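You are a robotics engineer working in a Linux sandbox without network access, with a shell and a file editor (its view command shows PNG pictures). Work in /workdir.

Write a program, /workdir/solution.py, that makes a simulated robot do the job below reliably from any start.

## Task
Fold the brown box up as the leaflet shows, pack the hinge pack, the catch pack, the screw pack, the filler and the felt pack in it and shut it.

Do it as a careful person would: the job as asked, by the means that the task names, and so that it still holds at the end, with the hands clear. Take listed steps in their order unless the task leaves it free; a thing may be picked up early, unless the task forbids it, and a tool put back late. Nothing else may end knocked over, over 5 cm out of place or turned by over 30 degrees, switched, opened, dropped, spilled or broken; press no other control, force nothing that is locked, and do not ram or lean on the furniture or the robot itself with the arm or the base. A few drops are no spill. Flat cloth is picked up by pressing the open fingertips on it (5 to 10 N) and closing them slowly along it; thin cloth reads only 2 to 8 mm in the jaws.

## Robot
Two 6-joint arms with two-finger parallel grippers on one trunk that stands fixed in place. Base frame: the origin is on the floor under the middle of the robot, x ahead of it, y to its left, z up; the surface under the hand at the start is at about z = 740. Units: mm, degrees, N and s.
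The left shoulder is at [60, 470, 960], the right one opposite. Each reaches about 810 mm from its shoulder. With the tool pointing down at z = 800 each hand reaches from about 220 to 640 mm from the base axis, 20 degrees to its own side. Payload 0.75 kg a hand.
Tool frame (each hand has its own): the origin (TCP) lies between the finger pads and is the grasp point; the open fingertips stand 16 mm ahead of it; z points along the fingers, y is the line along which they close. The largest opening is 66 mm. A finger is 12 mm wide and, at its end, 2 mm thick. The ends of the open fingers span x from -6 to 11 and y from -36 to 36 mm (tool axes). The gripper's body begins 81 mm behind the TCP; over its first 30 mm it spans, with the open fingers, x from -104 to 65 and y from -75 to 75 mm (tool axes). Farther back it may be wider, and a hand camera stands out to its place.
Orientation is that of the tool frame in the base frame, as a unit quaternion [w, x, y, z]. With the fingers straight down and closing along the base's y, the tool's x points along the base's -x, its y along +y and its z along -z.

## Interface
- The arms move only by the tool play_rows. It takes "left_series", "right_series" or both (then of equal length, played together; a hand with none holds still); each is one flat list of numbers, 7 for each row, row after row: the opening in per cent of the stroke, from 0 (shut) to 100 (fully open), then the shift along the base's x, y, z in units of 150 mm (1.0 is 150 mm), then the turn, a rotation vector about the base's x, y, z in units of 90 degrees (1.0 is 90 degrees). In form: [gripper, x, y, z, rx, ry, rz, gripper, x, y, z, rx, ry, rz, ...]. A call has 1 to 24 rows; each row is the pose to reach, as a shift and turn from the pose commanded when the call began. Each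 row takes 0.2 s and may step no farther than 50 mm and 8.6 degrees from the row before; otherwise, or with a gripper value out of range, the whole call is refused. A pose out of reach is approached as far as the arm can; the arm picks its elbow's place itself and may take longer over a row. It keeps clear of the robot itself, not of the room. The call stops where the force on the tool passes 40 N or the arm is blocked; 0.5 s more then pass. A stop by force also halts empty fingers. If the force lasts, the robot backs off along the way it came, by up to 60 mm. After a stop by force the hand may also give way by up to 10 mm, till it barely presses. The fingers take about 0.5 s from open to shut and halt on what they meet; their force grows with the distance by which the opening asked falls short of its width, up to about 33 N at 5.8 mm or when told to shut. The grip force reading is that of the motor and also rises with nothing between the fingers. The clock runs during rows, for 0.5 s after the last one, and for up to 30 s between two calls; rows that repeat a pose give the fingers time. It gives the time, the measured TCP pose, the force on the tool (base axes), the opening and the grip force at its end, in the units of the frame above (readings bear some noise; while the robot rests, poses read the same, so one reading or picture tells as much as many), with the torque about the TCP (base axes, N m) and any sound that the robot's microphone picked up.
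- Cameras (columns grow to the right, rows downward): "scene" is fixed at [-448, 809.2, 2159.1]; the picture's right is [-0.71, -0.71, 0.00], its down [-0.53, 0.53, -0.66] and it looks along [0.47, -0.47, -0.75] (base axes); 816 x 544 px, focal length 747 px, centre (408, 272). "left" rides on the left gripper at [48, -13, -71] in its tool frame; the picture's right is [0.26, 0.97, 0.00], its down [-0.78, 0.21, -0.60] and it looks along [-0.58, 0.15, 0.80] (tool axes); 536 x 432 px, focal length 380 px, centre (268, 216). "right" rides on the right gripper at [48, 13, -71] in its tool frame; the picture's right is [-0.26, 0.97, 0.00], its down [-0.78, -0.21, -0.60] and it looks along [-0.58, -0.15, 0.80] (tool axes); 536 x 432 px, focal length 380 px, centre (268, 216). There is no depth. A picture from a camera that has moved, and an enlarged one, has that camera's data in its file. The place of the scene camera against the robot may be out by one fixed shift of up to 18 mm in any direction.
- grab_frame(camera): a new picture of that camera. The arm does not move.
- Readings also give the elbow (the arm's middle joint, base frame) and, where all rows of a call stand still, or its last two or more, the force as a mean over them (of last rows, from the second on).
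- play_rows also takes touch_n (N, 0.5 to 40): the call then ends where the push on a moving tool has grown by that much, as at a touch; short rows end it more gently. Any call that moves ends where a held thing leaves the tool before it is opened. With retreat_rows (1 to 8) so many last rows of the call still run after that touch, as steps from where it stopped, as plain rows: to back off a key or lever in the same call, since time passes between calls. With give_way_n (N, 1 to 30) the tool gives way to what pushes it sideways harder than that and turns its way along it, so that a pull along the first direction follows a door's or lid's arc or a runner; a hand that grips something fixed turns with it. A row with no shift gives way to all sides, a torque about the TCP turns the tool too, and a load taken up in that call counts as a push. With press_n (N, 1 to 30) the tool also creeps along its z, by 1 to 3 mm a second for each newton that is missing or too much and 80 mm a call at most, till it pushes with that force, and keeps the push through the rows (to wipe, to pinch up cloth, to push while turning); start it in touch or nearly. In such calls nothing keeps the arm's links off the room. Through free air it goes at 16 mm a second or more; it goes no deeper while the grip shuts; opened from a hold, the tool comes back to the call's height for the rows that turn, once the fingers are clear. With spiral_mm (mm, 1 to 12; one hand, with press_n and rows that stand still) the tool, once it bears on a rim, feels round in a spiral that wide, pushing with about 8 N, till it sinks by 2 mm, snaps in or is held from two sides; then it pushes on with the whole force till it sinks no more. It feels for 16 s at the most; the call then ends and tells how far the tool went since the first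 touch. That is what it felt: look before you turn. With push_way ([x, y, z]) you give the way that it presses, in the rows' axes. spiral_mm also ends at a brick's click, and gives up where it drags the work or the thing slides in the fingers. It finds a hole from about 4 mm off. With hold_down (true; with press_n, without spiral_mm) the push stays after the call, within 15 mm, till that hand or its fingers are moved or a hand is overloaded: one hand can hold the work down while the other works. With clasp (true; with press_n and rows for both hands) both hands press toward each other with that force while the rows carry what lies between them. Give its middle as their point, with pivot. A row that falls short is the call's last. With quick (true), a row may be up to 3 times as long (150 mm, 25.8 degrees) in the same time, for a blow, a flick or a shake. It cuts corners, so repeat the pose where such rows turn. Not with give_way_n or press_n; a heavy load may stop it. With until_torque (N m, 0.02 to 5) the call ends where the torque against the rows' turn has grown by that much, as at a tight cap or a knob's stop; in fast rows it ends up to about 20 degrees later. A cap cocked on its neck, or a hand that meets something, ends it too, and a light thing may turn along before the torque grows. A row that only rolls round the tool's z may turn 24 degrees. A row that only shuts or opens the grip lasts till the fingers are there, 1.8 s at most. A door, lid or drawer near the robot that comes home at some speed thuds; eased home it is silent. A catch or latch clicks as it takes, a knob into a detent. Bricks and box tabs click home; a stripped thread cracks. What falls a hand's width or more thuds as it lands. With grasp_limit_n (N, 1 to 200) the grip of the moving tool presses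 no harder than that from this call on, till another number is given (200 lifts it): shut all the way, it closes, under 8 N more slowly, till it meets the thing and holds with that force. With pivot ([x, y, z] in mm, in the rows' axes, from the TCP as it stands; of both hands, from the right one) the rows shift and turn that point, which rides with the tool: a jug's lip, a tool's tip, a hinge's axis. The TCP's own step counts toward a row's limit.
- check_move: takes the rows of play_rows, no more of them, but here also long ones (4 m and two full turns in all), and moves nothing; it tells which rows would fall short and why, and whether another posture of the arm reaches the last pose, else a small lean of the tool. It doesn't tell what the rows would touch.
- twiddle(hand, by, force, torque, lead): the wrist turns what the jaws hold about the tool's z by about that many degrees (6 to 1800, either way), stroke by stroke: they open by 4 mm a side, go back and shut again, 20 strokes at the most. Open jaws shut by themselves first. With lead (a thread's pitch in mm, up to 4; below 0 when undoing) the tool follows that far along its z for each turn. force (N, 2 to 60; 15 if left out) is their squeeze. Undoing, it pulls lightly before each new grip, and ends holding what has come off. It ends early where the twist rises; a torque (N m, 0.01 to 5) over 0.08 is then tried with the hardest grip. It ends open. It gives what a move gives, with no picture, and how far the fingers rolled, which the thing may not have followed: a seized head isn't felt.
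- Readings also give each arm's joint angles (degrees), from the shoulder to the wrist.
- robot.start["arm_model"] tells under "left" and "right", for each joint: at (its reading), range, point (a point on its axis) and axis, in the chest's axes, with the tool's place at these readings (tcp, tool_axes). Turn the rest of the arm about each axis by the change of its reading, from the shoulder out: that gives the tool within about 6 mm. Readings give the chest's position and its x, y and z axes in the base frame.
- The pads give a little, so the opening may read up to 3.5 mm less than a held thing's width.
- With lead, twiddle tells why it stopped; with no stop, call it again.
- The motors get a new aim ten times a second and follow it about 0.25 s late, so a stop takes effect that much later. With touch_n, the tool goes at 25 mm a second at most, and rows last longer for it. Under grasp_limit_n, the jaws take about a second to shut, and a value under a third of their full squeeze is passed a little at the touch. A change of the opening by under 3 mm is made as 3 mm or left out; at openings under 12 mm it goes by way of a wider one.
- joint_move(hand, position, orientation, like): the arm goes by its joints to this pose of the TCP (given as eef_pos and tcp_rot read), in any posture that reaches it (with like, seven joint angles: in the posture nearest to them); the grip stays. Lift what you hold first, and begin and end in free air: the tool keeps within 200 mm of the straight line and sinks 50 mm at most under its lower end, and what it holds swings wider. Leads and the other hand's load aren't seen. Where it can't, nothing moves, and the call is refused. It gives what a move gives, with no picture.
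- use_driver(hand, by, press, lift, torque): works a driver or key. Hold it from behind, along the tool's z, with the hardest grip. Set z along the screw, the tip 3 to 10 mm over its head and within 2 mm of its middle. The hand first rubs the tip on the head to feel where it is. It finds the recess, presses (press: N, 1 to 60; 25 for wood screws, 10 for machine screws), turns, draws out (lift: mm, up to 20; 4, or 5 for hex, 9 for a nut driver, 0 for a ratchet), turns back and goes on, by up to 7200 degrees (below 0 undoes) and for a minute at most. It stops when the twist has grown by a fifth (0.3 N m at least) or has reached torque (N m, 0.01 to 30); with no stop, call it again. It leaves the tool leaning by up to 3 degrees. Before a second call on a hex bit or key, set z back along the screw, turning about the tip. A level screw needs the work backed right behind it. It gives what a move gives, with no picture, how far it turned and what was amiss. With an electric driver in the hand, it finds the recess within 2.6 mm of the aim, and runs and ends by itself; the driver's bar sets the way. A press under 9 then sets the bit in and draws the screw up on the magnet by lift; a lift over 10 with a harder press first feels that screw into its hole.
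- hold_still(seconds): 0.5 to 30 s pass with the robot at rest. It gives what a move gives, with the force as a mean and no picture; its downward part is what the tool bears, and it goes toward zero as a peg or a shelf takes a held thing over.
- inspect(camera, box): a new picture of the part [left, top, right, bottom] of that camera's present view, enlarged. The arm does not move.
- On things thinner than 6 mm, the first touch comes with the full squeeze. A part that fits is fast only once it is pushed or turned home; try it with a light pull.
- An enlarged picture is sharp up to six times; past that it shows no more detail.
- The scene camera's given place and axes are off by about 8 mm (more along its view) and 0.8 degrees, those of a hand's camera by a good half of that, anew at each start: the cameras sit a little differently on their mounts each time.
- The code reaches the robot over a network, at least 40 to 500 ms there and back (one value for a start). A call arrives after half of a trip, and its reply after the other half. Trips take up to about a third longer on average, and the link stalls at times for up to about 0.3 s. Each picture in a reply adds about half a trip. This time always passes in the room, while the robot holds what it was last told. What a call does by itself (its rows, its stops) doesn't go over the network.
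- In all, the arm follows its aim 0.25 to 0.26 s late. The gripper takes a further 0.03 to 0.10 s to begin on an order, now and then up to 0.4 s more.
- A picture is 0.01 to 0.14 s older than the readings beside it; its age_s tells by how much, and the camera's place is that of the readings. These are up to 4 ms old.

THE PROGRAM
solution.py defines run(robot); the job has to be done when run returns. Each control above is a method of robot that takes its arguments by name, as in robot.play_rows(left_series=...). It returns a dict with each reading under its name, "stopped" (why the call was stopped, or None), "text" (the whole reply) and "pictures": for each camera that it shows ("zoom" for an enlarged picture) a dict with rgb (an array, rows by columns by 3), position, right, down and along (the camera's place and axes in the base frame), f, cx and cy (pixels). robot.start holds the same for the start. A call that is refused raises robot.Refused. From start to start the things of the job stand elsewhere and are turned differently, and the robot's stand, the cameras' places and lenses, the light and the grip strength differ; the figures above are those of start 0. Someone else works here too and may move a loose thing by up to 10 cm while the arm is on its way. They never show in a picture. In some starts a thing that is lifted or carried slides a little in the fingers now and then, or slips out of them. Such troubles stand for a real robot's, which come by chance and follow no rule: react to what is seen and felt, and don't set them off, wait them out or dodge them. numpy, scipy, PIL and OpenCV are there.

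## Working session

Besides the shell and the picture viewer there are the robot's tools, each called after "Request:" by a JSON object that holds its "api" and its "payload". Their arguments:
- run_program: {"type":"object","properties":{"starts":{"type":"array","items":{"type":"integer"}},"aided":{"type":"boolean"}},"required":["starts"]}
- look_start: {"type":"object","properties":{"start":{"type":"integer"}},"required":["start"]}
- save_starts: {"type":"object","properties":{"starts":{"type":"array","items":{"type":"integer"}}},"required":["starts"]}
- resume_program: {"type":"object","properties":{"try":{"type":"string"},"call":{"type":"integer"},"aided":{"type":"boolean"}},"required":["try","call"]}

Start 0 reads:
clock: 0.0
left_eef_pos: [337.7, 106.4, 1029.6]
left_tcp_rot: [-0.004, 0.001, 1.0, 0.005]
left_ft_force: [-0.4, -0.5, 0.9]
left_torque: [0.05, 0.0, 0.02]
left_opening: 65.9
left_finger_force: 0.0
left_joint angles: [52.6, 20.4, 0.0, 68.0, 0.0, 92.5, 52.5]
left_elbow: [157.0, 342.9, 1220.1]
right_eef_pos: [414.0, -251.2, 978.0]
right_tcp_rot: [-0.004, -0.002, 1.0, -0.003]
right_ft_force: [0.9, 0.0, -0.3]
right_torque: [0.0, -0.01, -0.02]
right_opening: 65.9
right_finger_force: 0.0
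right_joint angles: [31.7, 12.8, 0.0, 89.1, 0.0, 78.7, 31.5]
right_elbow: [166.0, -404.1, 1238.9]
chest position: [-0.2, -0.0, 960.1]
chest axes: [[1.0, 0.0, 0.0], [0.0, 1.0, 0.0], [0.0, 0.0, 1.0]]
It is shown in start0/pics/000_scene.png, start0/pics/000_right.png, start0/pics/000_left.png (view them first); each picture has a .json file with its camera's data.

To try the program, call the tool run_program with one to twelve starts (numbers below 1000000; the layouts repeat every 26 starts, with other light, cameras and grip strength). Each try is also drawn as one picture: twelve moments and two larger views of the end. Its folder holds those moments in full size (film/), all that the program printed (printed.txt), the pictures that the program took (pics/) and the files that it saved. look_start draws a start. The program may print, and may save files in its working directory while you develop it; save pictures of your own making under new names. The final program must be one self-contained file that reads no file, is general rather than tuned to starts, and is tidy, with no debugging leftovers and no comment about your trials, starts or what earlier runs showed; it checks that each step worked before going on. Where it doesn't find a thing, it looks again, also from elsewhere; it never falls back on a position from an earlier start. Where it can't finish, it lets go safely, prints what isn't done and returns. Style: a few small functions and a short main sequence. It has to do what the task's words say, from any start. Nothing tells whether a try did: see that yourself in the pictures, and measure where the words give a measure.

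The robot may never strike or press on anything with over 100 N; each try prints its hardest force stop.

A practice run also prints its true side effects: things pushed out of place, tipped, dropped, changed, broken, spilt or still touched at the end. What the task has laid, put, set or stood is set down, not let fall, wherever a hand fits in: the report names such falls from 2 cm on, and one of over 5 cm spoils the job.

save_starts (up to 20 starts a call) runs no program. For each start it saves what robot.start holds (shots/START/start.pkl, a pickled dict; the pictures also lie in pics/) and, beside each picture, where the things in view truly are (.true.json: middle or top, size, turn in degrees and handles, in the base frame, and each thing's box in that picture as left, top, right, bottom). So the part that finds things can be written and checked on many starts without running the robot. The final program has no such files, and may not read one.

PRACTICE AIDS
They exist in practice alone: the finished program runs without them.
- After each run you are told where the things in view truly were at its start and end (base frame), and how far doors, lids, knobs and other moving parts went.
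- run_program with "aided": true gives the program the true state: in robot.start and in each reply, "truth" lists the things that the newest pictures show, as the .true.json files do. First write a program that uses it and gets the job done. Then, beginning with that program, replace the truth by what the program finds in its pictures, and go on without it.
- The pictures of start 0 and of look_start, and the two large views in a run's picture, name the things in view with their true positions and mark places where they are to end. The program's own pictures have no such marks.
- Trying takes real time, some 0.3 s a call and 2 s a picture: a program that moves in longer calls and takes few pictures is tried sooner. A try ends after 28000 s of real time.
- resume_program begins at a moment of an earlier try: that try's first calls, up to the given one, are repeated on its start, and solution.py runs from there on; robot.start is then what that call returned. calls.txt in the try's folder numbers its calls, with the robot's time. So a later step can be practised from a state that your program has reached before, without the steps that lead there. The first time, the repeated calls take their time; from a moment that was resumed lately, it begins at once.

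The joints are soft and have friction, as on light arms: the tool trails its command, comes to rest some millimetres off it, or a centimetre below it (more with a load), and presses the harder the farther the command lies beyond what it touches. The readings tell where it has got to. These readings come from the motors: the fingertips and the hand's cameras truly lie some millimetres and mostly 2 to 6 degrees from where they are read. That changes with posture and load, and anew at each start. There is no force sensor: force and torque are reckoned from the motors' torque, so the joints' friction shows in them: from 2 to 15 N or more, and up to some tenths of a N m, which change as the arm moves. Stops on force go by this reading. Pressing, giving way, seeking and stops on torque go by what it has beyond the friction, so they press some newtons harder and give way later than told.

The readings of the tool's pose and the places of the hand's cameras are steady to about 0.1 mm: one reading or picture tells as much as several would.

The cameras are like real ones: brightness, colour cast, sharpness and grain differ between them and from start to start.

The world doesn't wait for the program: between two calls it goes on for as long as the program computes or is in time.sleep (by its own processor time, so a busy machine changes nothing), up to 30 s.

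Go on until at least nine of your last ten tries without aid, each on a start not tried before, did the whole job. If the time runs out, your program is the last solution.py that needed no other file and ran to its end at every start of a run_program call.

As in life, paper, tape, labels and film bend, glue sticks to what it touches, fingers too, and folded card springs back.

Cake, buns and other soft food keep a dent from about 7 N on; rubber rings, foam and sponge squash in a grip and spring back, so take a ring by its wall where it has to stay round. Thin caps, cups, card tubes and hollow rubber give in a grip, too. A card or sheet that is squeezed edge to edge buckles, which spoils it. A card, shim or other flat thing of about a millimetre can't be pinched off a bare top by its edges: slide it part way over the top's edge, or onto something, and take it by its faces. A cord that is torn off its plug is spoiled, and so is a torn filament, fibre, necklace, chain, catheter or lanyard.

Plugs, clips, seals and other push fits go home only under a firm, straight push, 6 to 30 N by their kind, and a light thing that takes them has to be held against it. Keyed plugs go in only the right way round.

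```bash
cd /workdir; ls -laR . | head -50; cat start0/pics/*.json; nproc; free -g; python3 --version
```

```text
.:
total 16
drwxr-xr-x  4 agent agent 4096 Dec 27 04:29 .
drwxr-xr-x 22 root  root  4096 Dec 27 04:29 ..
drwxr-xr-x  2 agent agent 4096 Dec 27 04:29 pics
drwxr-xr-x  3 agent agent 4096 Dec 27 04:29 start0

./pics:
total 8
drwxr-xr-x 2 agent agent 4096 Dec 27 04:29 .
drwxr-xr-x 4 agent agent 4096 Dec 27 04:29 ..

./start0:
total 12
drwxr-xr-x 3 agent agent 4096 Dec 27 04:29 .
drwxr-xr-x 4 agent agent 4096 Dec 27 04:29 ..
drwxr-xr-x 2 agent agent 4096 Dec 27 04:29 pics

./start0/pics:
total 1356
drwxr-xr-x 2 agent agent   4096 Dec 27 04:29 .
drwxr-xr-x 3 agent agent   4096 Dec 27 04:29 ..
-rw-r--r-- 1 agent agent    195 Jan  1  1970 000_left.json
-rw-r--r-- 1 agent agent 364989 Jan  1  1970 000_left.png
-rw-r--r-- 1 agent agent    199 Jan  1  1970 000_right.json
-rw-r--r-- 1 agent agent 316544 Jan  1  1970 000_right.png
-rw-r--r-- 1 agent agent    198 Jan  1  1970 000_scene.json
-rw-r--r-- 1 agent agent 677490 Jan  1  1970 000_scene.png
{"position": [290.3, 92.8, 1099.6], "right": [-0.2558, 0.9667, 0.0127], "down": [0.7805, 0.1986, 0.5929], "along": [0.5705, 0.1615, -0.8052], "f": 379.7, "cx": 268.0, "cy": 216.0, "age_s": 0.026}{"position": [366.1, -237.6, 1049.4], "right": [0.2519, 0.9677, -0.0075], "down": [0.7809, -0.1987, 0.5922], "along": [0.5716, -0.1551, -0.8058], "f": 379.7, "cx": 268.0, "cy": 216.0, "age_s": 0.045}{"position": [-448.0, 809.2, 2159.1], "right": [-0.7085, -0.7057, 0.0], "down": [-0.5295, 0.5316, -0.6611], "along": [0.4665, -0.4684, -0.7503], "f": 747.3, "cx": 408.0, "cy": 272.0, "age_s": 0.034}2
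               total        used        free      shared  buff/cache   available
Mem:               3           0           3           0           0           3
Swap:              0           0           0
Python 3.13.15
```

View /workdir/start0/pics/000_scene.png

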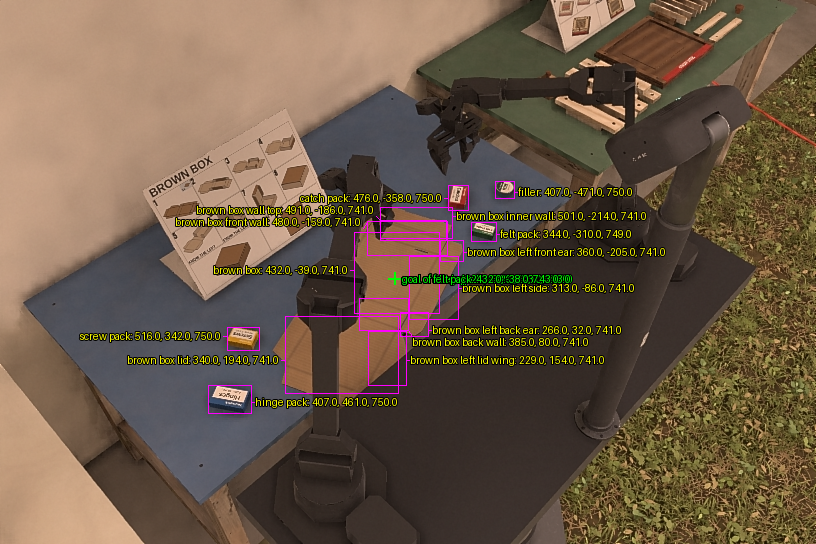

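View /workdir/start0/pics/000_right.png

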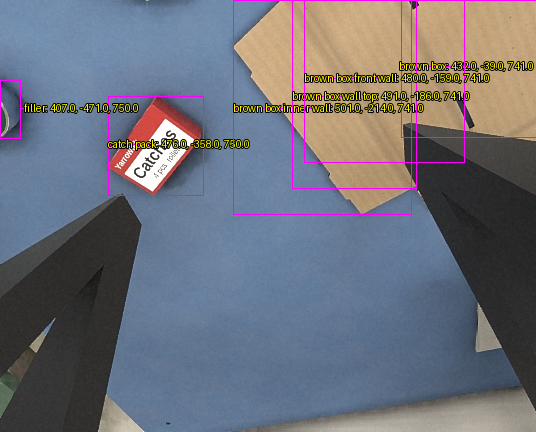

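View /workdir/start0/pics/000_left.png

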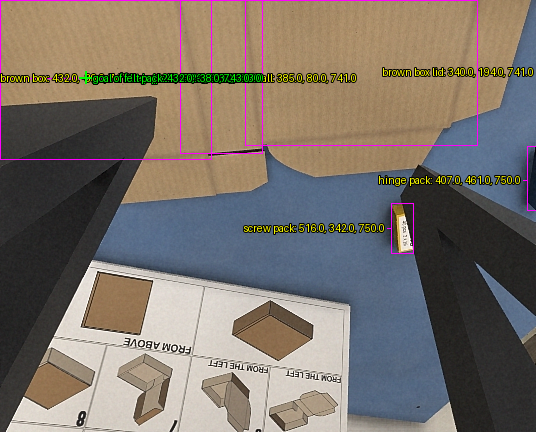

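Request:
{"api": "save_starts", "payload": {"starts": [0,1,2,3,4,5,6,7,8,9,10,11,12,13,14,15,16,17,18,19]}}

```text
shots/0: start.pkl, pics/000_scene.true.json, pics/000_right.true.json, pics/000_left.true.json
shots/1: start.pkl, pics/000_scene.true.json, pics/000_right.true.json, pics/000_left.true.json
shots/2: start.pkl, pics/000_scene.true.json, pics/000_right.true.json, pics/000_left.true.json
shots/3: start.pkl, pics/000_scene.true.json, pics/000_right.true.json, pics/000_left.true.json
shots/4: start.pkl, pics/000_scene.true.json, pics/000_right.true.json, pics/000_left.true.json
shots/5: start.pkl, pics/000_scene.true.json, pics/000_right.true.json, pics/000_left.true.json
shots/6: start.pkl, pics/000_scene.true.json, pics/000_right.true.json, pics/000_left.true.json
shots/7: start.pkl, pics/000_scene.true.json, pics/000_right.true.json, pics/000_left.true.json
shots/8: start.pkl, pics/000_scene.true.json, pics/000_right.true.json, pics/000_left.true.json
shots/9: start.pkl, pics/000_scene.true.json, pics/000_right.true.json, pics/000_left.true.json
shots/10: start.pkl, pics/000_scene.true.json, pics/000_right.true.json, pics/000_left.true.json
shots/11: start.pkl, pics/000_scene.true.json, pics/000_right.true.json, pics/000_left.true.json
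shots/12: start.pkl, pics/000_scene.true.json, pics/000_right.true.json, pics/000_left.true.json
shots/13: start.pkl, pics/000_scene.true.json, pics/000_right.true.json, pics/000_left.true.json
shots/14: start.pkl, pics/000_scene.true.json, pics/000_right.true.json, pics/000_left.true.json
shots/15: start.pkl, pics/000_scene.true.json, pics/000_right.true.json, pics/000_left.true.json
shots/16: start.pkl, pics/000_scene.true.json, pics/000_right.true.json, pics/000_left.true.json
shots/17: start.pkl, pics/000_scene.true.json, pics/000_right.true.json, pics/000_left.true.json
shots/18: start.pkl, pics/000_scene.true.json, pics/000_right.true.json, pics/000_left.true.json
shots/19: start.pkl, pics/000_scene.true.json, pics/000_right.true.json, pics/000_left.true.json
```

```bash
cd /workdir; ls -R shots | head -40; cat shots/0/pics/*scene.true.json; pip list 2>/dev/null
```

```text
shots:
0
1
10
11
12
13
14
15
16
17
18
19
2
3
4
5
6
7
8
9

shots/0:
pics
start.pkl

shots/0/pics:
000_left.json
000_left.png
000_left.true.json
000_right.json
000_right.png
000_right.true.json
000_scene.json
000_scene.png
000_scene.true.json

shots/1:
pics
start.pkl
{"time_s": 0.0, "things": [{"name": "brown box", "centre": [432.0, -39.0, 741.0], "size": [203.0, 203.0, 3.0], "yaw": 22.0, "tilt": 0, "foot_top_z": [740.0, 743.0], "box": [354, 232, 439, 313]}, {"name": "hinge pack", "centre": [407.0, 461.0, 750.0], "size": [78.0, 46.0, 20.0], "yaw": 33.0, "tilt": 0, "foot_top_z": [740.0, 760.0], "box": [208, 385, 251, 413]}, {"name": "brown box inside", "top": [432.0, -38.0, 743.0], "size": [176.0, 166.0], "yaw": 22.0}, {"name": "catch pack", "centre": [476.0, -358.0, 750.0], "size": [70.0, 44.0, 20.0], "yaw": 123.0, "tilt": 0, "foot_top_z": [740.0, 760.0], "box": [448, 185, 468, 210]}, {"name": "screw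 pack", "centre": [516.0, 342.0, 750.0], "size": [60.0, 40.0, 20.0], "yaw": 31.0, "tilt": 0, "foot_top_z": [740.0, 760.0], "box": [227, 327, 259, 350]}, {"name": "filler", "centre": [407.0, -471.0, 750.0], "size": [50.0, 50.0, 20.0], "yaw": -64.0, "tilt": 0, "foot_top_z": [740.0, 760.0], "box": [495, 181, 514, 198]}, {"name": "felt pack", "centre": [344.0, -310.0, 749.0], "size": [56.0, 36.0, 18.0], "yaw": 24.0, "tilt": 0, "foot_top_z": [740.0, 758.0], "box": [471, 222, 496, 241]}, {"name": "brown box left front ear", "centre": [360.0, -205.0, 741.0], "handles": [[378.0, -222.0, 741.0]], "moves": "turns", "axis": [-0.93, -0.37, 0.0], "pivot": [349.0, -178.0, 741.0], "now": -0.0, "shut_open": [90.0, 0.0], "box": [440, 240, 463, 261]}, {"name": "brown box inner wall", "centre": [501.0, -214.0, 741.0], "handles": [[508.0, -231.0, 741.0]], "moves": "turns", "axis": [-0.93, -0.37, 0.0], "pivot": [492.0, -189.0, 741.0], "now": -0.0, "shut_open": [90.0, 0.0], "box": [380, 207, 452, 238]}, {"name": "brown box wall top", "centre": [491.0, -186.0, 741.0], "moves": "turns", "axis": [-0.93, -0.37, 0.0], "pivot": [489.0, -183.0, 741.0], "now": -0.0, "shut_open": [90.0, 0.0], "box": [380, 220, 446, 240]}, {"name": "brown box front wall", "centre": [480.0, -159.0, 741.0], "moves": "turns", "axis": [-0.93, -0.37, 0.0], "pivot": [470.0, -134.0, 741.0], "now": -0.0, "shut_open": [90.0, 0.0], "box": [367, 221, 447, 255]}, {"name": "brown box back wall", "centre": [385.0, 80.0, 741.0], "moves": "turns", "axis": [0.93, 0.37, 0.0], "pivot": [395.0, 55.0, 741.0], "now": -0.0, "shut_open": [90.0, 0.0], "box": [359, 298, 408, 330]}, {"name": "brown box lid", "centre": [340.0, 194.0, 741.0], "moves": "turns", "axis": [0.93, 0.37, 0.0], "pivot": [376.0, 104.0, 741.0], "now": -0.0, "shut_open": [90.0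, 0.0], "box": [285, 316, 398, 393]}, {"name": "brown box left side", "centre": [313.0, -86.0, 741.0], "moves": "turns", "axis": [-0.37, 0.93, 0.0], "pivot": [338.0, -77.0, 741.0], "now": 0.0, "shut_open": [90.0, 0.0], "box": [409, 256, 458, 319]}, {"name": "brown box left back ear", "centre": [266.0, 32.0, 741.0], "handles": [[268.0, 57.0, 741.0]], "moves": "turns", "axis": [0.93, 0.37, 0.0], "pivot": [277.0, 5.0, 741.0], "now": 0.0, "shut_open": [90.0, 0.0], "box": [400, 312, 428, 336]}, {"name": "brown box left lid wing", "centre": [229.0, 154.0, 741.0], "handles": [[210.0, 160.0, 741.0]], "moves": "turns", "axis": [-0.37, 0.93, 0.0], "pivot": [250.0, 159.0, 741.0], "now": 0.0, "shut_open": [90.0, 0.0], "box": [368, 331, 406, 385]}]}
```

```bash
cd /workdir; python3 -c "
import json,pickle
for s in range(20):
    th={}
    for c in ['scene','left','right']:
        for t in json.load(open(f'shots/{s}/pics/000_{c}.true.json'))['things']:
            th[t['name']]=t
    print('---',s)
    for n,t in th.items():
        if 'size' in t: print('  ',n,t.get('centre',t.get('top')),t['size'],t['yaw'])
d=pickle.load(open('shots/0/start.pkl','rb'))
for k,v in d.items():
    if k!='pictures': print(k,v)
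print({k:list(v.keys()) for k,v in d['pictures'].items()})
"
python3 -c "
import numpy,scipy,cv2,PIL;print(numpy.__version__,scipy.__version__,cv2.__version__,PIL.__version__)
import importlib
for m in ['matplotlib','mujoco','torch','sklearn','numba']:
    try: importlib.import_module(m); print(m,'ok')
    except Exception as e: print(m,'no')
"; which gcc g++ cc
```

```text
--- 0
   brown box [432.0, -39.0, 741.0] [203.0, 203.0, 3.0] 22.0
   hinge pack [407.0, 461.0, 750.0] [78.0, 46.0, 20.0] 33.0
   brown box inside [432.0, -38.0, 743.0] [176.0, 166.0] 22.0
   catch pack [476.0, -358.0, 750.0] [70.0, 44.0, 20.0] 123.0
   screw pack [516.0, 342.0, 750.0] [60.0, 40.0, 20.0] 31.0
   filler [407.0, -471.0, 750.0] [50.0, 50.0, 20.0] -64.0
   felt pack [344.0, -310.0, 749.0] [56.0, 36.0, 18.0] 24.0
--- 1
   brown box [407.0, 13.0, 741.0] [203.0, 203.0, 3.0] 170.0
   hinge pack [354.0, 287.0, 750.0] [78.0, 46.0, 20.0] 129.0
   brown box inside [407.0, 12.0, 743.0] [176.0, 166.0] 170.0
   catch pack [364.0, -473.0, 750.0] [70.0, 44.0, 20.0] -135.0
   screw pack [477.0, 304.0, 750.0] [60.0, 40.0, 20.0] -156.0
   filler [455.0, -459.0, 750.0] [50.0, 50.0, 20.0] 169.0
   felt pack [325.0, -393.0, 749.0] [56.0, 36.0, 18.0] 177.0
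--- 2
   brown box [468.0, 38.0, 741.0] [203.0, 203.0, 3.0] 156.0
   hinge pack [289.0, 433.0, 750.0] [78.0, 46.0, 20.0] 8.0
   catch pack [321.0, -406.0, 750.0] [70.0, 44.0, 20.0] 109.0
   screw pack [565.0, 418.0, 750.0] [60.0, 40.0, 20.0] -169.0
   filler [578.0, -290.0, 750.0] [50.0, 50.0, 20.0] -135.0
   felt pack [665.0, -335.0, 749.0] [56.0, 36.0, 18.0] -153.0
--- 3
   brown box [443.0, 4.0, 741.0] [203.0, 203.0, 3.0] -163.0
   hinge pack [336.0, 322.0, 750.0] [78.0, 46.0, 20.0] -19.0
   brown box inside [444.0, 3.0, 743.0] [176.0, 166.0] -163.0
   catch pack [391.0, -407.0, 750.0] [70.0, 44.0, 20.0] 102.0
   screw pack [468.0, 445.0, 750.0] [60.0, 40.0, 20.0] -107.0
   filler [684.0, -392.0, 750.0] [50.0, 50.0, 20.0] -176.0
   felt pack [316.0, -300.0, 749.0] [56.0, 36.0, 18.0] 162.0
--- 4
   brown box [494.0, 23.0, 741.0] [203.0, 203.0, 3.0] 178.0
   hinge pack [683.0, 285.0, 750.0] [78.0, 46.0, 20.0] -14.0
   brown box inside [494.0, 21.0, 743.0] [176.0, 166.0] 178.0
   catch pack [459.0, -490.0, 750.0] [70.0, 44.0, 20.0] -93.0
   screw pack [434.0, 388.0, 750.0] [60.0, 40.0, 20.0] 15.0
   filler [365.0, -443.0, 750.0] [50.0, 50.0, 20.0] 84.0
   felt pack [325.0, -356.0, 749.0] [56.0, 36.0, 18.0] 35.0
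--- 5
   brown box [412.0, 92.0, 741.0] [203.0, 203.0, 3.0] 176.0
   hinge pack [317.0, 453.0, 750.0] [78.0, 46.0, 20.0] -11.0
   brown box inside [411.0, 90.0, 743.0] [176.0, 166.0] 176.0
   catch pack [334.0, -372.0, 750.0] [70.0, 44.0, 20.0] 124.0
   screw pack [498.0, 401.0, 750.0] [60.0, 40.0, 20.0] 179.0
   filler [540.0, -317.0, 750.0] [50.0, 50.0, 20.0] 50.0
   felt pack [433.0, -365.0, 749.0] [56.0, 36.0, 18.0] -45.0
--- 6
   brown box [421.0, -54.0, 741.0] [203.0, 203.0, 3.0] 171.0
   hinge pack [365.0, 342.0, 750.0] [78.0, 46.0, 20.0] 180.0
   brown box inside [421.0, -56.0, 743.0] [176.0, 166.0] 171.0
   catch pack [410.0, -580.0, 750.0] [70.0, 44.0, 20.0] 99.0
   screw pack [376.0, 232.0, 750.0] [60.0, 40.0, 20.0] -108.0
   filler [609.0, -388.0, 750.0] [50.0, 50.0, 20.0] 121.0
   felt pack [676.0, -508.0, 749.0] [56.0, 36.0, 18.0] 146.0
--- 7
   brown box [386.0, 116.0, 741.0] [203.0, 203.0, 3.0] 174.0
   hinge pack [409.0, 421.0, 750.0] [78.0, 46.0, 20.0] 177.0
   brown box inside [386.0, 114.0, 743.0] [176.0, 166.0] 174.0
   catch pack [625.0, -321.0, 750.0] [70.0, 44.0, 20.0] 171.0
   screw pack [538.0, 436.0, 750.0] [60.0, 40.0, 20.0] 33.0
   filler [660.0, -407.0, 750.0] [50.0, 50.0, 20.0] 132.0
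   felt pack [304.0, -437.0, 749.0] [56.0, 36.0, 18.0] -122.0
--- 8
   brown box [468.0, 31.0, 741.0] [203.0, 203.0, 3.0] 160.0
   hinge pack [496.0, 341.0, 750.0] [78.0, 46.0, 20.0] -167.0
   brown box inside [468.0, 29.0, 743.0] [176.0, 166.0] 160.0
   catch pack [675.0, -322.0, 750.0] [70.0, 44.0, 20.0] 95.0
   screw pack [625.0, 399.0, 750.0] [60.0, 40.0, 20.0] 32.0
   filler [511.0, -556.0, 750.0] [50.0, 50.0, 20.0] -68.0
   felt pack [432.0, -441.0, 749.0] [56.0, 36.0, 18.0] 124.0
--- 9
   brown box [398.0, 173.0, 741.0] [203.0, 203.0, 3.0] -171.0
   hinge pack [340.0, 488.0, 750.0] [78.0, 46.0, 20.0] -141.0
   brown box inside [398.0, 171.0, 743.0] [176.0, 166.0] -171.0
   catch pack [657.0, -233.0, 750.0] [70.0, 44.0, 20.0] 179.0
   screw pack [578.0, 439.0, 750.0] [60.0, 40.0, 20.0] -103.0
   filler [637.0, -309.0, 750.0] [50.0, 50.0, 20.0] -81.0
   felt pack [285.0, -221.0, 749.0] [56.0, 36.0, 18.0] 53.0
--- 10
   brown box [443.0, -11.0, 741.0] [203.0, 203.0, 3.0] 165.0
   hinge pack [679.0, 360.0, 750.0] [78.0, 46.0, 20.0] -136.0
   brown box inside [443.0, -13.0, 743.0] [176.0, 166.0] 165.0
   catch pack [614.0, -418.0, 750.0] [70.0, 44.0, 20.0] -11.0
   screw pack [381.0, 484.0, 750.0] [60.0, 40.0, 20.0] -102.0
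   filler [470.0, -471.0, 750.0] [50.0, 50.0, 20.0] 3.0
   felt pack [320.0, -451.0, 749.0] [56.0, 36.0, 18.0] 56.0
--- 11
   brown box [449.0, -15.0, 741.0] [203.0, 203.0, 3.0] -163.0
   hinge pack [421.0, 401.0, 750.0] [78.0, 46.0, 20.0] -51.0
   brown box inside [450.0, -17.0, 743.0] [176.0, 166.0] -163.0
   catch pack [377.0, -456.0, 750.0] [70.0, 44.0, 20.0] -89.0
   screw pack [326.0, 285.0, 750.0] [60.0, 40.0, 20.0] -136.0
   filler [724.0, -305.0, 750.0] [50.0, 50.0, 20.0] -132.0
   felt pack [313.0, -398.0, 749.0] [56.0, 36.0, 18.0] -97.0
--- 12
   brown box [363.0, -31.0, 741.0] [203.0, 203.0, 3.0] 175.0
   hinge pack [290.0, 309.0, 750.0] [78.0, 46.0, 20.0] 56.0
   brown box inside [363.0, -33.0, 743.0] [176.0, 166.0] 175.0
   catch pack [458.0, -492.0, 750.0] [70.0, 44.0, 20.0] 64.0
   screw pack [575.0, 332.0, 750.0] [60.0, 40.0, 20.0] -131.0
   filler [549.0, -555.0, 750.0] [50.0, 50.0, 20.0] -7.0
   felt pack [540.0, -446.0, 749.0] [56.0, 36.0, 18.0] -6.0
--- 13
   brown box [448.0, 103.0, 741.0] [203.0, 203.0, 3.0] 159.0
   hinge pack [311.0, 301.0, 750.0] [78.0, 46.0, 20.0] 10.0
   brown box inside [448.0, 102.0, 743.0] [176.0, 166.0] 159.0
   catch pack [409.0, -501.0, 750.0] [70.0, 44.0, 20.0] 56.0
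   screw pack [483.0, 411.0, 750.0] [60.0, 40.0, 20.0] 64.0
   filler [679.0, -486.0, 750.0] [50.0, 50.0, 20.0] 141.0
   felt pack [513.0, -368.0, 749.0] [56.0, 36.0, 18.0] 26.0
--- 14
   brown box [422.0, 117.0, 741.0] [203.0, 203.0, 3.0] 158.0
   hinge pack [359.0, 513.0, 750.0] [78.0, 46.0, 20.0] -87.0
   brown box inside [422.0, 116.0, 743.0] [176.0, 166.0] 158.0
   catch pack [286.0, -439.0, 750.0] [70.0, 44.0, 20.0] 72.0
   screw pack [617.0, 378.0, 750.0] [60.0, 40.0, 20.0] 10.0
   filler [639.0, -210.0, 750.0] [50.0, 50.0, 20.0] -22.0
   felt pack [714.0, -359.0, 749.0] [56.0, 36.0, 18.0] -150.0
   wide door rail [383.0, -903.0, 755.0] [50.0, 218.0, 30.0] -90.0
   narrow door rail [383.0, -978.0, 755.0] [40.0, 218.0, 30.0] -90.0
--- 15
   brown box [371.0, -41.0, 741.0] [203.0, 203.0, 3.0] -166.0
   hinge pack [379.0, 341.0, 750.0] [78.0, 46.0, 20.0] -149.0
   brown box inside [371.0, -43.0, 743.0] [176.0, 166.0] -166.0
   catch pack [308.0, -512.0, 750.0] [70.0, 44.0, 20.0] -85.0
   screw pack [515.0, 399.0, 750.0] [60.0, 40.0, 20.0] 127.0
   filler [550.0, -522.0, 750.0] [50.0, 50.0, 20.0] -14.0
   felt pack [603.0, -418.0, 749.0] [56.0, 36.0, 18.0] -95.0
--- 16
   brown box [412.0, 122.0, 741.0] [203.0, 203.0, 3.0] 154.0
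   hinge pack [374.0, 448.0, 750.0] [78.0, 46.0, 20.0] -15.0
   brown box inside [411.0, 120.0, 743.0] [176.0, 166.0] 154.0
   catch pack [313.0, -476.0, 750.0] [70.0, 44.0, 20.0] -117.0
   screw pack [553.0, 426.0, 750.0] [60.0, 40.0, 20.0] -145.0
   filler [540.0, -244.0, 750.0] [50.0, 50.0, 20.0] 96.0
   felt pack [447.0, -285.0, 749.0] [56.0, 36.0, 18.0] 152.0
--- 17
   brown box [394.0, 137.0, 741.0] [203.0, 203.0, 3.0] 157.0
   hinge pack [303.0, 470.0, 750.0] [78.0, 46.0, 20.0] 158.0
   brown box inside [393.0, 135.0, 743.0] [176.0, 166.0] 157.0
   catch pack [523.0, -217.0, 750.0] [70.0, 44.0, 20.0] -78.0
   screw pack [487.0, 424.0, 750.0] [60.0, 40.0, 20.0] 160.0
   filler [494.0, -407.0, 750.0] [50.0, 50.0, 20.0] 106.0
   felt pack [410.0, -426.0, 749.0] [56.0, 36.0, 18.0] 158.0
--- 18
   brown box [457.0, 59.0, 741.0] [203.0, 203.0, 3.0] 161.0
   hinge pack [641.0, 410.0, 750.0] [78.0, 46.0, 20.0] -55.0
   brown box inside [457.0, 57.0, 743.0] [176.0, 166.0] 161.0
   catch pack [391.0, -502.0, 750.0] [70.0, 44.0, 20.0] -27.0
   screw pack [359.0, 337.0, 750.0] [60.0, 40.0, 20.0] -72.0
   filler [579.0, -371.0, 750.0] [50.0, 50.0, 20.0] -91.0
   felt pack [709.0, -395.0, 749.0] [56.0, 36.0, 18.0] 52.0
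--- 19
   brown box [424.0, 56.0, 741.0] [203.0, 203.0, 3.0] 161.0
   hinge pack [296.0, 300.0, 750.0] [78.0, 46.0, 20.0] 50.0
   brown box inside [424.0, 54.0, 743.0] [176.0, 166.0] 161.0
   catch pack [715.0, -393.0, 750.0] [70.0, 44.0, 20.0] 82.0
   screw pack [528.0, 461.0, 750.0] [60.0, 40.0, 20.0] 136.0
   filler [605.0, -447.0, 750.0] [50.0, 50.0, 20.0] -76.0
   felt pack [408.0, -520.0, 749.0] [56.0, 36.0, 18.0] -115.0
stopped None
text clock: 0.0
left_eef_pos: [337.7, 106.4, 1029.6]
left_tcp_rot: [-0.004, 0.001, 1.0, 0.005]
left_ft_force: [-0.4, -0.5, 0.9]
left_torque: [0.05, 0.0, 0.02]
left_opening: 65.9
left_finger_force: 0.0
left_joint angles: [52.6, 20.4, 0.0, 68.0, 0.0, 92.5, 52.5]
left_elbow: [157.0, 342.9, 1220.1]
right_eef_pos: [414.0, -251.2, 978.0]
right_tcp_rot: [-0.004, -0.002, 1.0, -0.003]
right_ft_force: [0.9, 0.0, -0.3]
right_torque: [0.0, -0.01, -0.02]
right_opening: 65.9
right_finger_force: 0.0
right_joint angles: [31.7, 12.8, 0.0, 89.1, 0.0, 78.7, 31.5]
right_elbow: [166.0, -404.1, 1238.9]
chest position: [-0.2, -0.0, 960.1]
chest axes: [[1.0, 0.0, 0.0], [0.0, 1.0, 0.0], [0.0, 0.0, 1.0]]
clock 0.0
left_eef_pos [337.7, 106.4, 1029.6]
left_tcp_rot [-0.004, 0.001, 1.0, 0.005]
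left_ft_force [-0.4, -0.5, 0.9]
left_torque [0.05, 0.0, 0.02]
left_opening 65.9
left_finger_force 0.0
left_joint angles [52.6, 20.4, 0.0, 68.0, 0.0, 92.5, 52.5]
left_elbow [157.0, 342.9, 1220.1]
right_eef_pos [414.0, -251.2, 978.0]
right_tcp_rot [-0.004, -0.002, 1.0, -0.003]
right_ft_force [0.9, 0.0, -0.3]
right_torque [0.0, -0.01, -0.02]
right_opening 65.9
right_finger_force 0.0
right_joint angles [31.7, 12.8, 0.0, 89.1, 0.0, 78.7, 31.5]
right_elbow [166.0, -404.1, 1238.9]
chest position [-0.2, -0.0, 960.1]
chest axes [[1.0, 0.0, 0.0], [0.0, 1.0, 0.0], [0.0, 0.0, 1.0]]
arm_model {'left': {'at': [52.63, 20.38, 0.0, 67.97, 0.03, 92.46, 52.5], 'range': [[-175.0, 175.0], [-104.0, 70.0], [0.0, 0.0], [2.0, 178.0], [-175.0, 175.0], [-105.0, 126.0], [-175.0, 175.0]], 'point': [[60.0, 470.0, -48.1], [60.0, 470.0, 0.0], [60.0, 470.0, 0.0], [157.3, 342.6, 260.5], [278.6, 183.7, 266.2], [339.3, 104.3, 269.1], [338.4, 105.4, 164.4]], 'axis': [[0.0, 0.0, -1.0], [0.7948, 0.6069, 0.0], [0.0, 0.0, 0.0], [0.7948, 0.6069, 0.0], [-0.6067, 0.7944, -0.0288], [0.7948, 0.6069, -0.0004], [0.0089, -0.0109, 0.9999]], 'slides': [False, False, False, False, False, False, False], 'tcp': [337.6, 106.4, 69.4], 'tool_axes': [[-1.0, 0.0015, 0.0081], [0.0016, 0.9999, 0.0109], [-0.0081, 0.0109, -0.9999]]}, 'right': {'at': [31.74, 12.8, 0.0, 89.05, -0.04, 78.73, 31.54], 'range': [[-175.0, 175.0], [-104.0, 70.0], [0.0, 0.0], [2.0, 178.0], [-175.0, 175.0], [-105.0, 126.0], [-175.0, 175.0]], 'point': [[60.0, -470.0, -48.0], [60.0, -470.0, 0.0], [60.0, -470.0, 0.0], [165.9, -404.5, 279.3], [332.4, -301.5, 238.3], [415.6, -250.0, 217.7], [414.7, -250.6, 113.0]], 'axis': [[0.0, 0.0, 1.0], [-0.5261, 0.8504, 0.0], [0.0, 0.0, 0.0], [-0.5261, 0.8504, 0.0], [0.8323, 0.5149, -0.2054], [-0.5262, 0.8503, -0.0006], [-0.0084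, -0.0059, -0.9999]], 'slides': [False, False, False, False, False, False, False], 'tcp': [414.0, -251.2, 18.0], 'tool_axes': [[-1.0, -0.0028, 0.0076], [-0.0028, 1.0, -0.0059], [-0.0076, -0.0059, -1.0]]}}
{'scene': ['position', 'right', 'down', 'along', 'f', 'cx', 'cy', 'age_s', 'rgb'], 'right': ['position', 'right', 'down', 'along', 'f', 'cx', 'cy', 'age_s', 'rgb'], 'left': ['position', 'right', 'down', 'along', 'f', 'cx', 'cy', 'age_s', 'rgb']}
2.3.5 1.16.1 4.12.0 12.3.0
matplotlib no
mujoco ok
torch no
sklearn no
numba nowhich: no gcc in (/usr/local/sbin:/usr/local/bin:/usr/sbin:/usr/bin:/sbin:/bin)
which: no g++ in (/usr/local/sbin:/usr/local/bin:/usr/sbin:/usr/bin:/sbin:/bin)
which: no cc in (/usr/local/sbin:/usr/local/bin:/usr/sbin:/usr/bin:/sbin:/bin)
```

```bash
cd /workdir; python3 -c "
from PIL import Image
for k in range(0,20,4):
    M=Image.new('RGB',(1632,1088))
    for i in range(4):
        M.paste(Image.open(f'shots/{k+i}/pics/000_scene.png'),((i%2)*816,(i//2)*544))
    M.save(f'/tmp/m{k}.png')
"
```

```text
(no output)
```

View /tmp/m0.png

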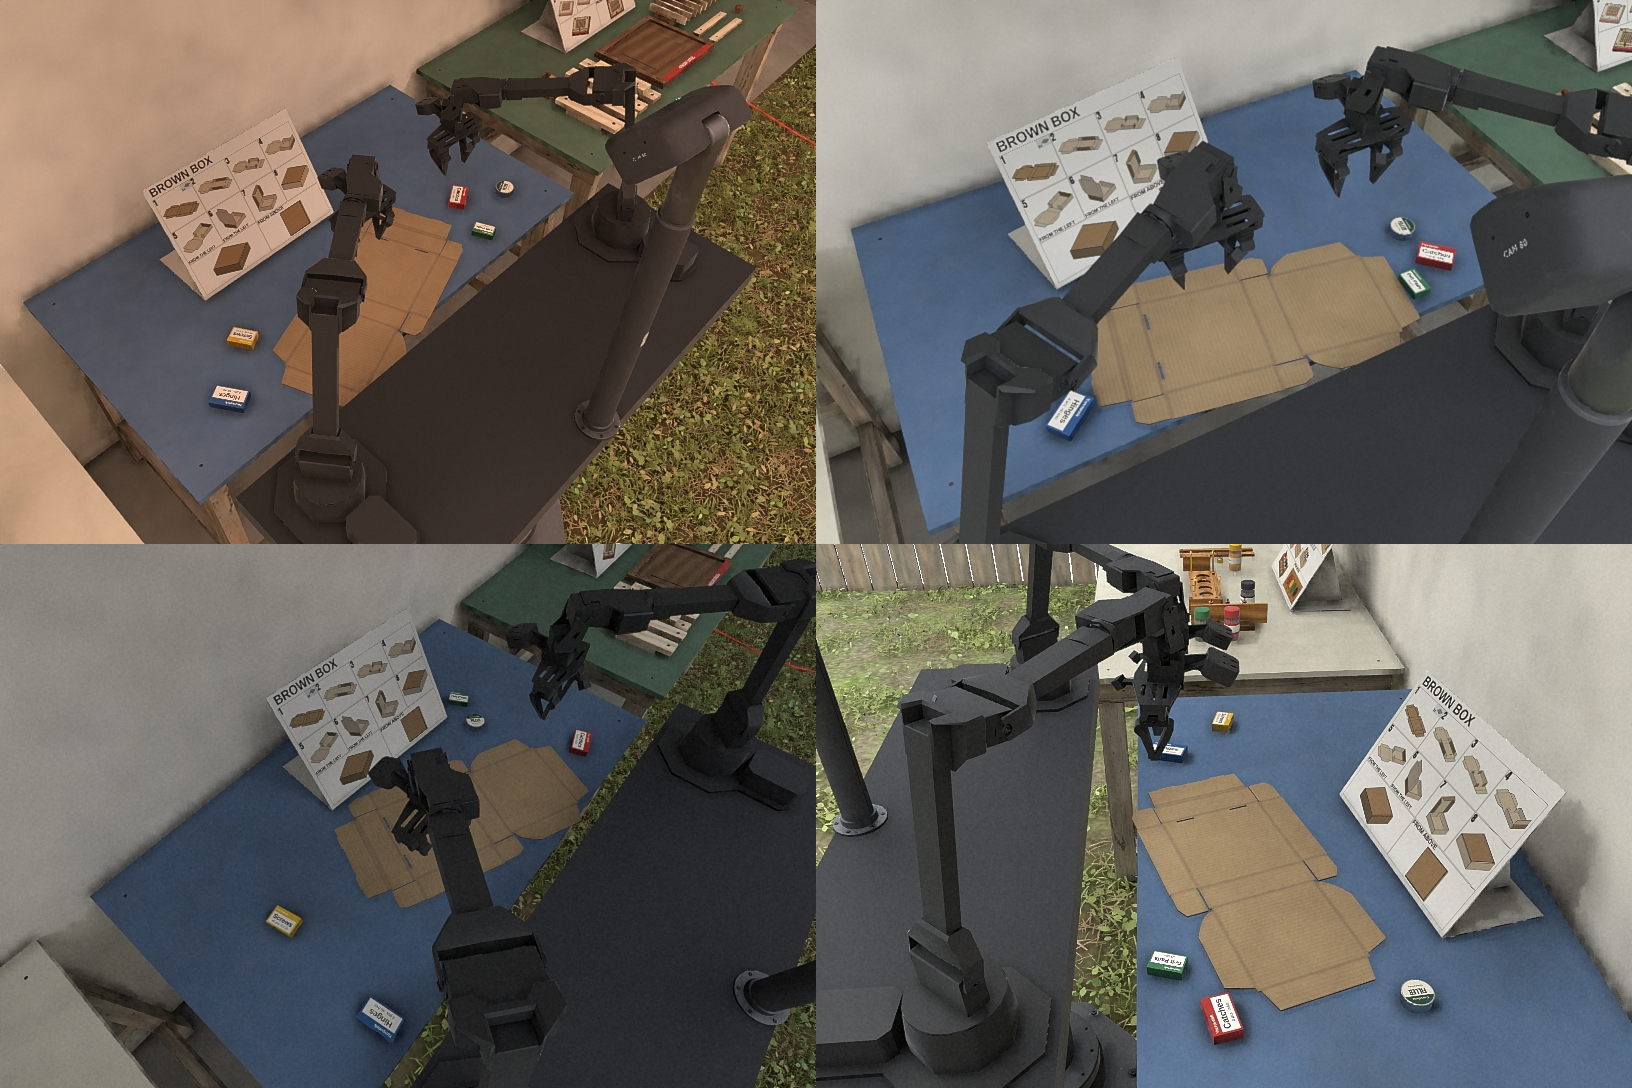

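View /tmp/m4.png

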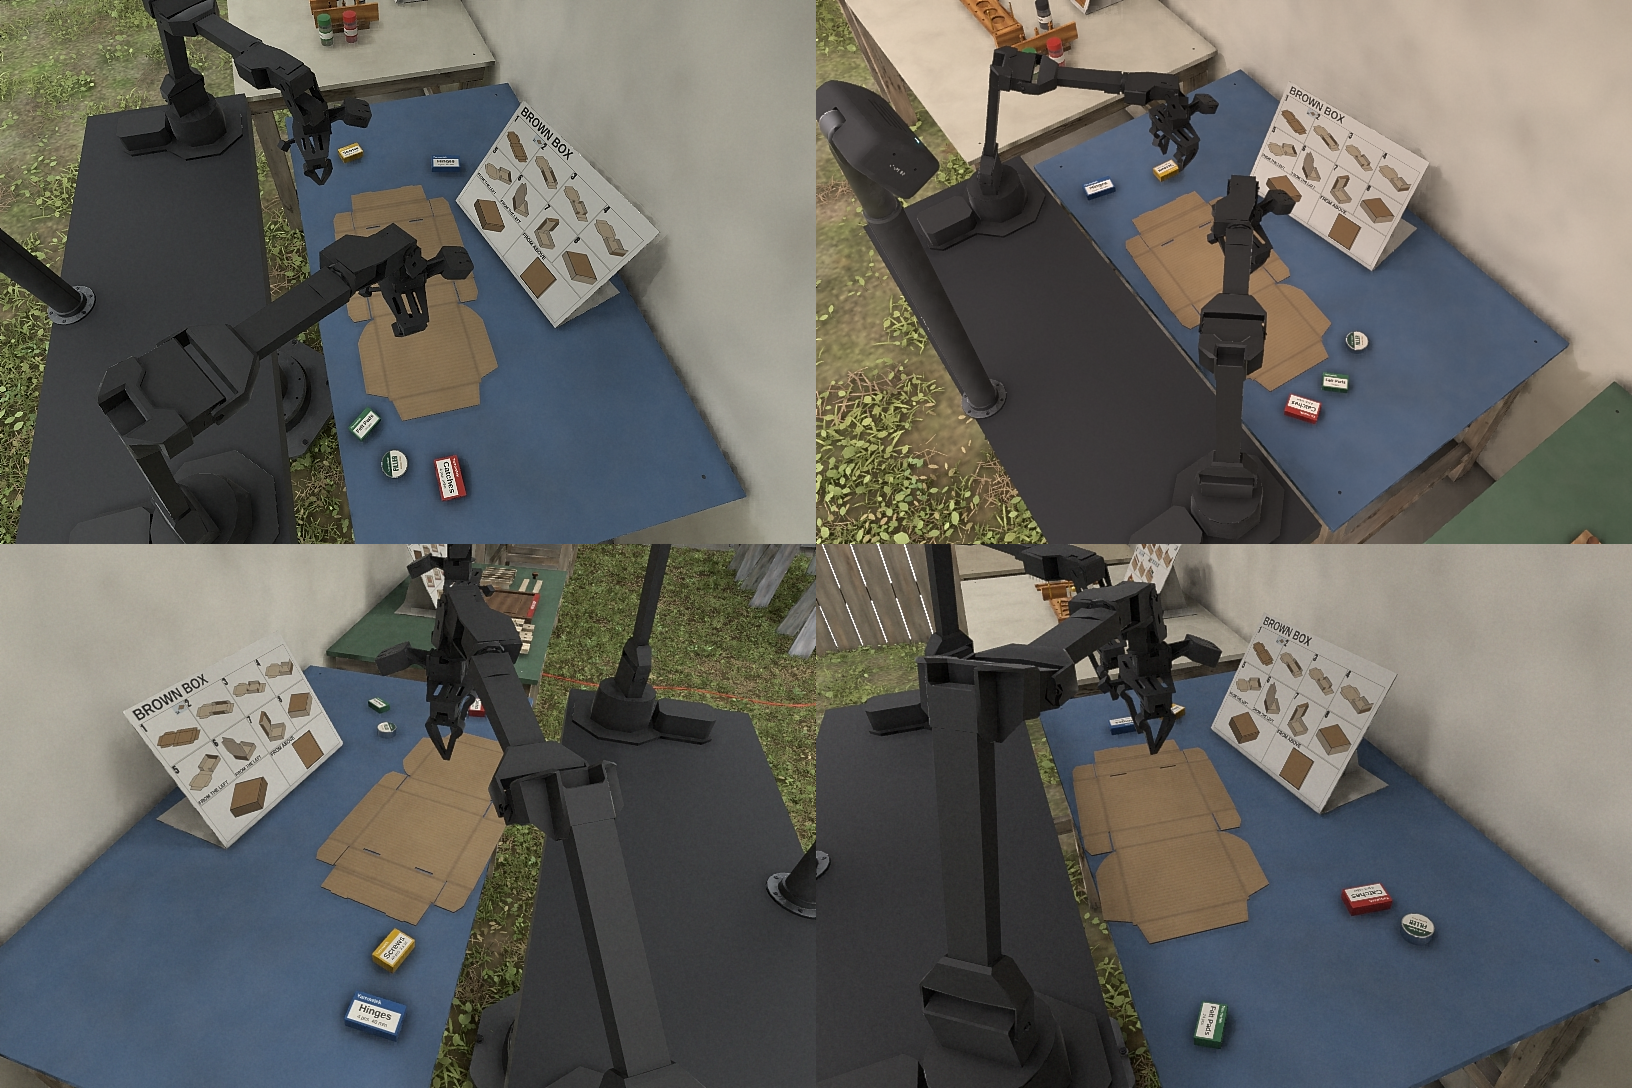

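```bash
cd /workdir; cat > solution.py <<'E'
import numpy as np
from PIL import Image
def run(robot):
    r=robot.inspect(camera='scene',box=[520,120,760,400])
    print(r['text'])
    r=robot.inspect(camera='scene',box=[560,130,680,250])
    r=robot.inspect(camera='scene',box=[630,180,750,300])
    r=robot.inspect(camera='scene',box=[530,190,650,310])
    r=robot.inspect(camera='scene',box=[590,260,730,400])
    r=robot.inspect(camera='scene',box=[310,220,580,480])
    print(r.get('truth'))
    print([a for a in dir(robot) if not a.startswith('_')])
E
```

```text
(no output)
```

Request:
{"api": "run_program", "payload": {"starts": [3], "aided": true}}

```text
start 3: the program ran to its end; ended at 2 s after 6 calls; force stops 0; side effects: none; picture: runs/002_start3/film.png
truly, at the start (base frame, mm): brown box middle [443.0, 4.0, 741.0], turned -163.0 degrees; hinge pack middle [336.0, 322.0, 750.0], turned -19.0 degrees; brown box inside top [444.0, 3.0, 743.0], turned -163.0 degrees; catch pack middle [391.0, -407.0, 750.0], turned 102.0 degrees; screw pack middle [468.0, 445.0, 750.0], turned -107.0 degrees; filler middle [684.0, -392.0, 750.0], turned -176.0 degrees; felt pack middle [316.0, -300.0, 749.0], turned 162.0 degrees; brown box right front ear middle [284.0, 89.0, 741.0], turned to -0.0 degrees (shut 90.0, open 0.0); brown box front wall middle [406.0, 127.0, 741.0], turned to -0.0 degrees (shut 90.0, open 0.0); brown box wall top middle [398.0, 156.0, 741.0], turned to -0.0 degrees (shut 90.0, open 0.0); brown box inner wall middle [389.0, 184.0, 741.0], turned to 0.0 degrees (shut 90.0, open 0.0); brown box right side middle [321.0, -33.0, 741.0], turned to 0.0 degrees (shut 90.0, open 0.0); brown box left front ear middle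 [529.0, 163.0, 741.0], turned to -0.0 degrees (shut 90.0, open 0.0); brown box right back ear middle [358.0, -155.0, 741.0], turned to 0.0 degrees (shut 90.0, open 0.0); brown box left side middle [566.0, 41.0, 741.0], turned to 0.0 degrees (shut 90.0, open 0.0); brown box right lid wing middle [404.0, -274.0, 741.0], turned to 0.0 degrees (shut 90.0, open 0.0)
truly, at the end (base frame, mm): brown box middle [443.0, 4.0, 741.0], turned -163.0 degrees; hinge pack middle [336.0, 322.0, 750.0], turned -19.0 degrees; brown box inside top [444.0, 3.0, 743.0], turned -163.0 degrees; catch pack middle [391.0, -407.0, 750.0], turned 102.0 degrees; screw pack middle [468.0, 445.0, 750.0], turned -107.0 degrees; filler middle [684.0, -392.0, 750.0], turned -176.0 degrees; felt pack middle [316.0, -300.0, 749.0], turned 162.0 degrees; brown box right front ear middle [284.0, 89.0, 741.0], turned to -0.0 degrees (shut 90.0, open 0.0); brown box front wall middle [406.0, 127.0, 741.0], turned to -0.0 degrees (shut 90.0, open 0.0); brown box wall top middle [398.0, 156.0, 741.0], turned to -0.0 degrees (shut 90.0, open 0.0); brown box inner wall middle [389.0, 184.0, 741.0], turned to 0.0 degrees (shut 90.0, open 0.0); brown box right side middle [321.0, -33.0, 741.0], turned to 0.0 degrees (shut 90.0, open 0.0); brown box left front ear middle [529.0, 163.0, 741.0], turned to -0.0 degrees (shut 90.0, open 0.0); brown box right back ear middle [358.0, -155.0, 741.0], turned to 0.0 degrees (shut 90.0, open 0.0); brown box left side middle [566.0, 41.0, 741.0], turned to 0.0 degrees (shut 90.0, open 0.0); brown box right lid wing middle [404.0, -274.0, 741.0], turned to 0.0 degrees (shut 90.0, open 0.0)
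truly, parts that move: brown box right front ear turns from 90 (shut) to 0 (open) degrees: -0 at the start, -0 to -0 on the way, -0 at the end; brown box front wall turns from 90 (shut) to 0 (open) degrees: -0 at the start, -0 to -0 on the way, -0 at the end; brown box wall top turns from 90 (shut) to 0 (open) degrees: -0 at the start, -0 to -0 on the way, -0 at the end; brown box inner wall turns from 90 (shut) to 0 (open) degrees: 0 at the start, 0 to 0 on the way, 0 at the end; brown box right side turns from 90 (shut) to 0 (open) degrees: 0 at the start, 0 to 0 on the way, 0 at the end; brown box left front ear turns from 90 (shut) to 0 (open) degrees: -0 at the start, -0 to -0 on the way, -0 at the end; brown box right back ear turns from 90 (shut) to 0 (open) degrees: 0 at the start, 0 to 0 on the way, 0 at the end; brown box left side turns from 90 (shut) to 0 (open) degrees: 0 at the start, 0 to 0 on the way, 0 at the end
nside', 'top': [444.0, 3.0, 743.0], 'size': [176.0, 166.0], 'yaw': -163.0}, {'name': 'catch pack', 'centre': [391.0, -407.0, 750.0], 'size': [70.0, 44.0, 20.0], 'yaw': 102.0, 'tilt': 0, 'foot_top_z': [740.0, 760.0]}, {'name': 'screw pack', 'centre': [468.0, 445.0, 750.0], 'size': [60.0, 40.0, 20.0], 'yaw': -107.0, 'tilt': 0, 'foot_top_z': [740.0, 760.0]}, {'name': 'filler', 'centre': [684.0, -392.0, 750.0], 'size': [50.0, 50.0, 20.0], 'yaw': -176.0, 'tilt': 0, 'foot_top_z': [740.0, 760.0]}, {'name': 'felt pack', 'centre': [316.0, -300.0, 749.0], 'size': [56.0, 36.0, 18.0], 'yaw': 162.0, 'tilt': 0, 'foot_top_z': [740.0, 758.0]}, {'name': 'brown box right front ear', 'centre': [284.0, 89.0, 741.0], 'handles': [[282.0, 112.0, 741.0]], 'moves': 'turns', 'axis': [0.96, 0.29, 0.0], 'pivot': [292.0, 61.0, 741.0], 'now': -0.0, 'shut_open': [90.0, 0.0]},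 {'name': 'brown box front wall', 'centre': [406.0, 127.0, 741.0], 'moves': 'turns', 'axis': [0.96, 0.29, 0.0], 'pivot': [414.0, 101.0, 741.0], 'now': -0.0, 'shut_open': [90.0, 0.0]}, {'name': 'brown box wall top', 'centre': [398.0, 156.0, 741.0], 'moves': 'turns', 'axis': [0.96, 0.29, 0.0], 'pivot': [399.0, 152.0, 741.0], 'now': -0.0, 'shut_open': [90.0, 0.0]}, {'name': 'brown box inner wall', 'centre': [389.0, 184.0, 741.0], 'handles': [[384.0, 201.0, 741.0]], 'moves': 'turns', 'axis': [0.96, 0.29, 0.0], 'pivot': [397.0, 159.0, 741.0], 'now': 0.0, 'shut_open': [90.0, 0.0]}, {'name': 'brown box right side', 'centre': [321.0, -33.0, 741.0], 'moves': 'turns', 'axis': [-0.29, 0.96, 0.0], 'pivot': [346.0, -25.0, 741.0], 'now': 0.0, 'shut_open': [90.0, 0.0]}, {'name': 'brown box left front ear', 'centre': [529.0, 163.0, 741.0], 'handles': [[513.0, 182.0, 741.0]], 'moves': 'turns', 'axis': [0.96, 0.29, 0.0], 'pivot': [538.0, 135.0, 741.0], 'now': -0.0, 'shut_open': [90.0, 0.0]}, {'name': 'brown box right back ear', 'centre': [358.0, -155.0, 741.0], 'handles': [[368.0, -175.0, 741.0]], 'moves': 'turns', 'axis': [-0.96, -0.29, 0.0], 'pivot': [349.0, -127.0, 741.0], 'now': 0.0, 'shut_open': [90.0, 0.0]}, {'name': 'brown box left side', 'centre': [566.0, 41.0, 741.0], 'moves': 'turns', 'axis': [0.29, -0.96, 0.0], 'pivot': [541.0, 34.0, 741.0], 'now': 0.0, 'shut_open': [90.0, 0.0]}, {'name': 'brown box right lid wing', 'centre': [404.0, -274.0, 741.0], 'handles': [[392.0, -290.0, 741.0]], 'moves': 'turns', 'axis': [-0.29, 0.96, 0.0], 'pivot': [423.0, -264.0, 741.0], 'now': 0.0, 'shut_open': [90.0, 0.0]}]
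['Refused', 'start']
```

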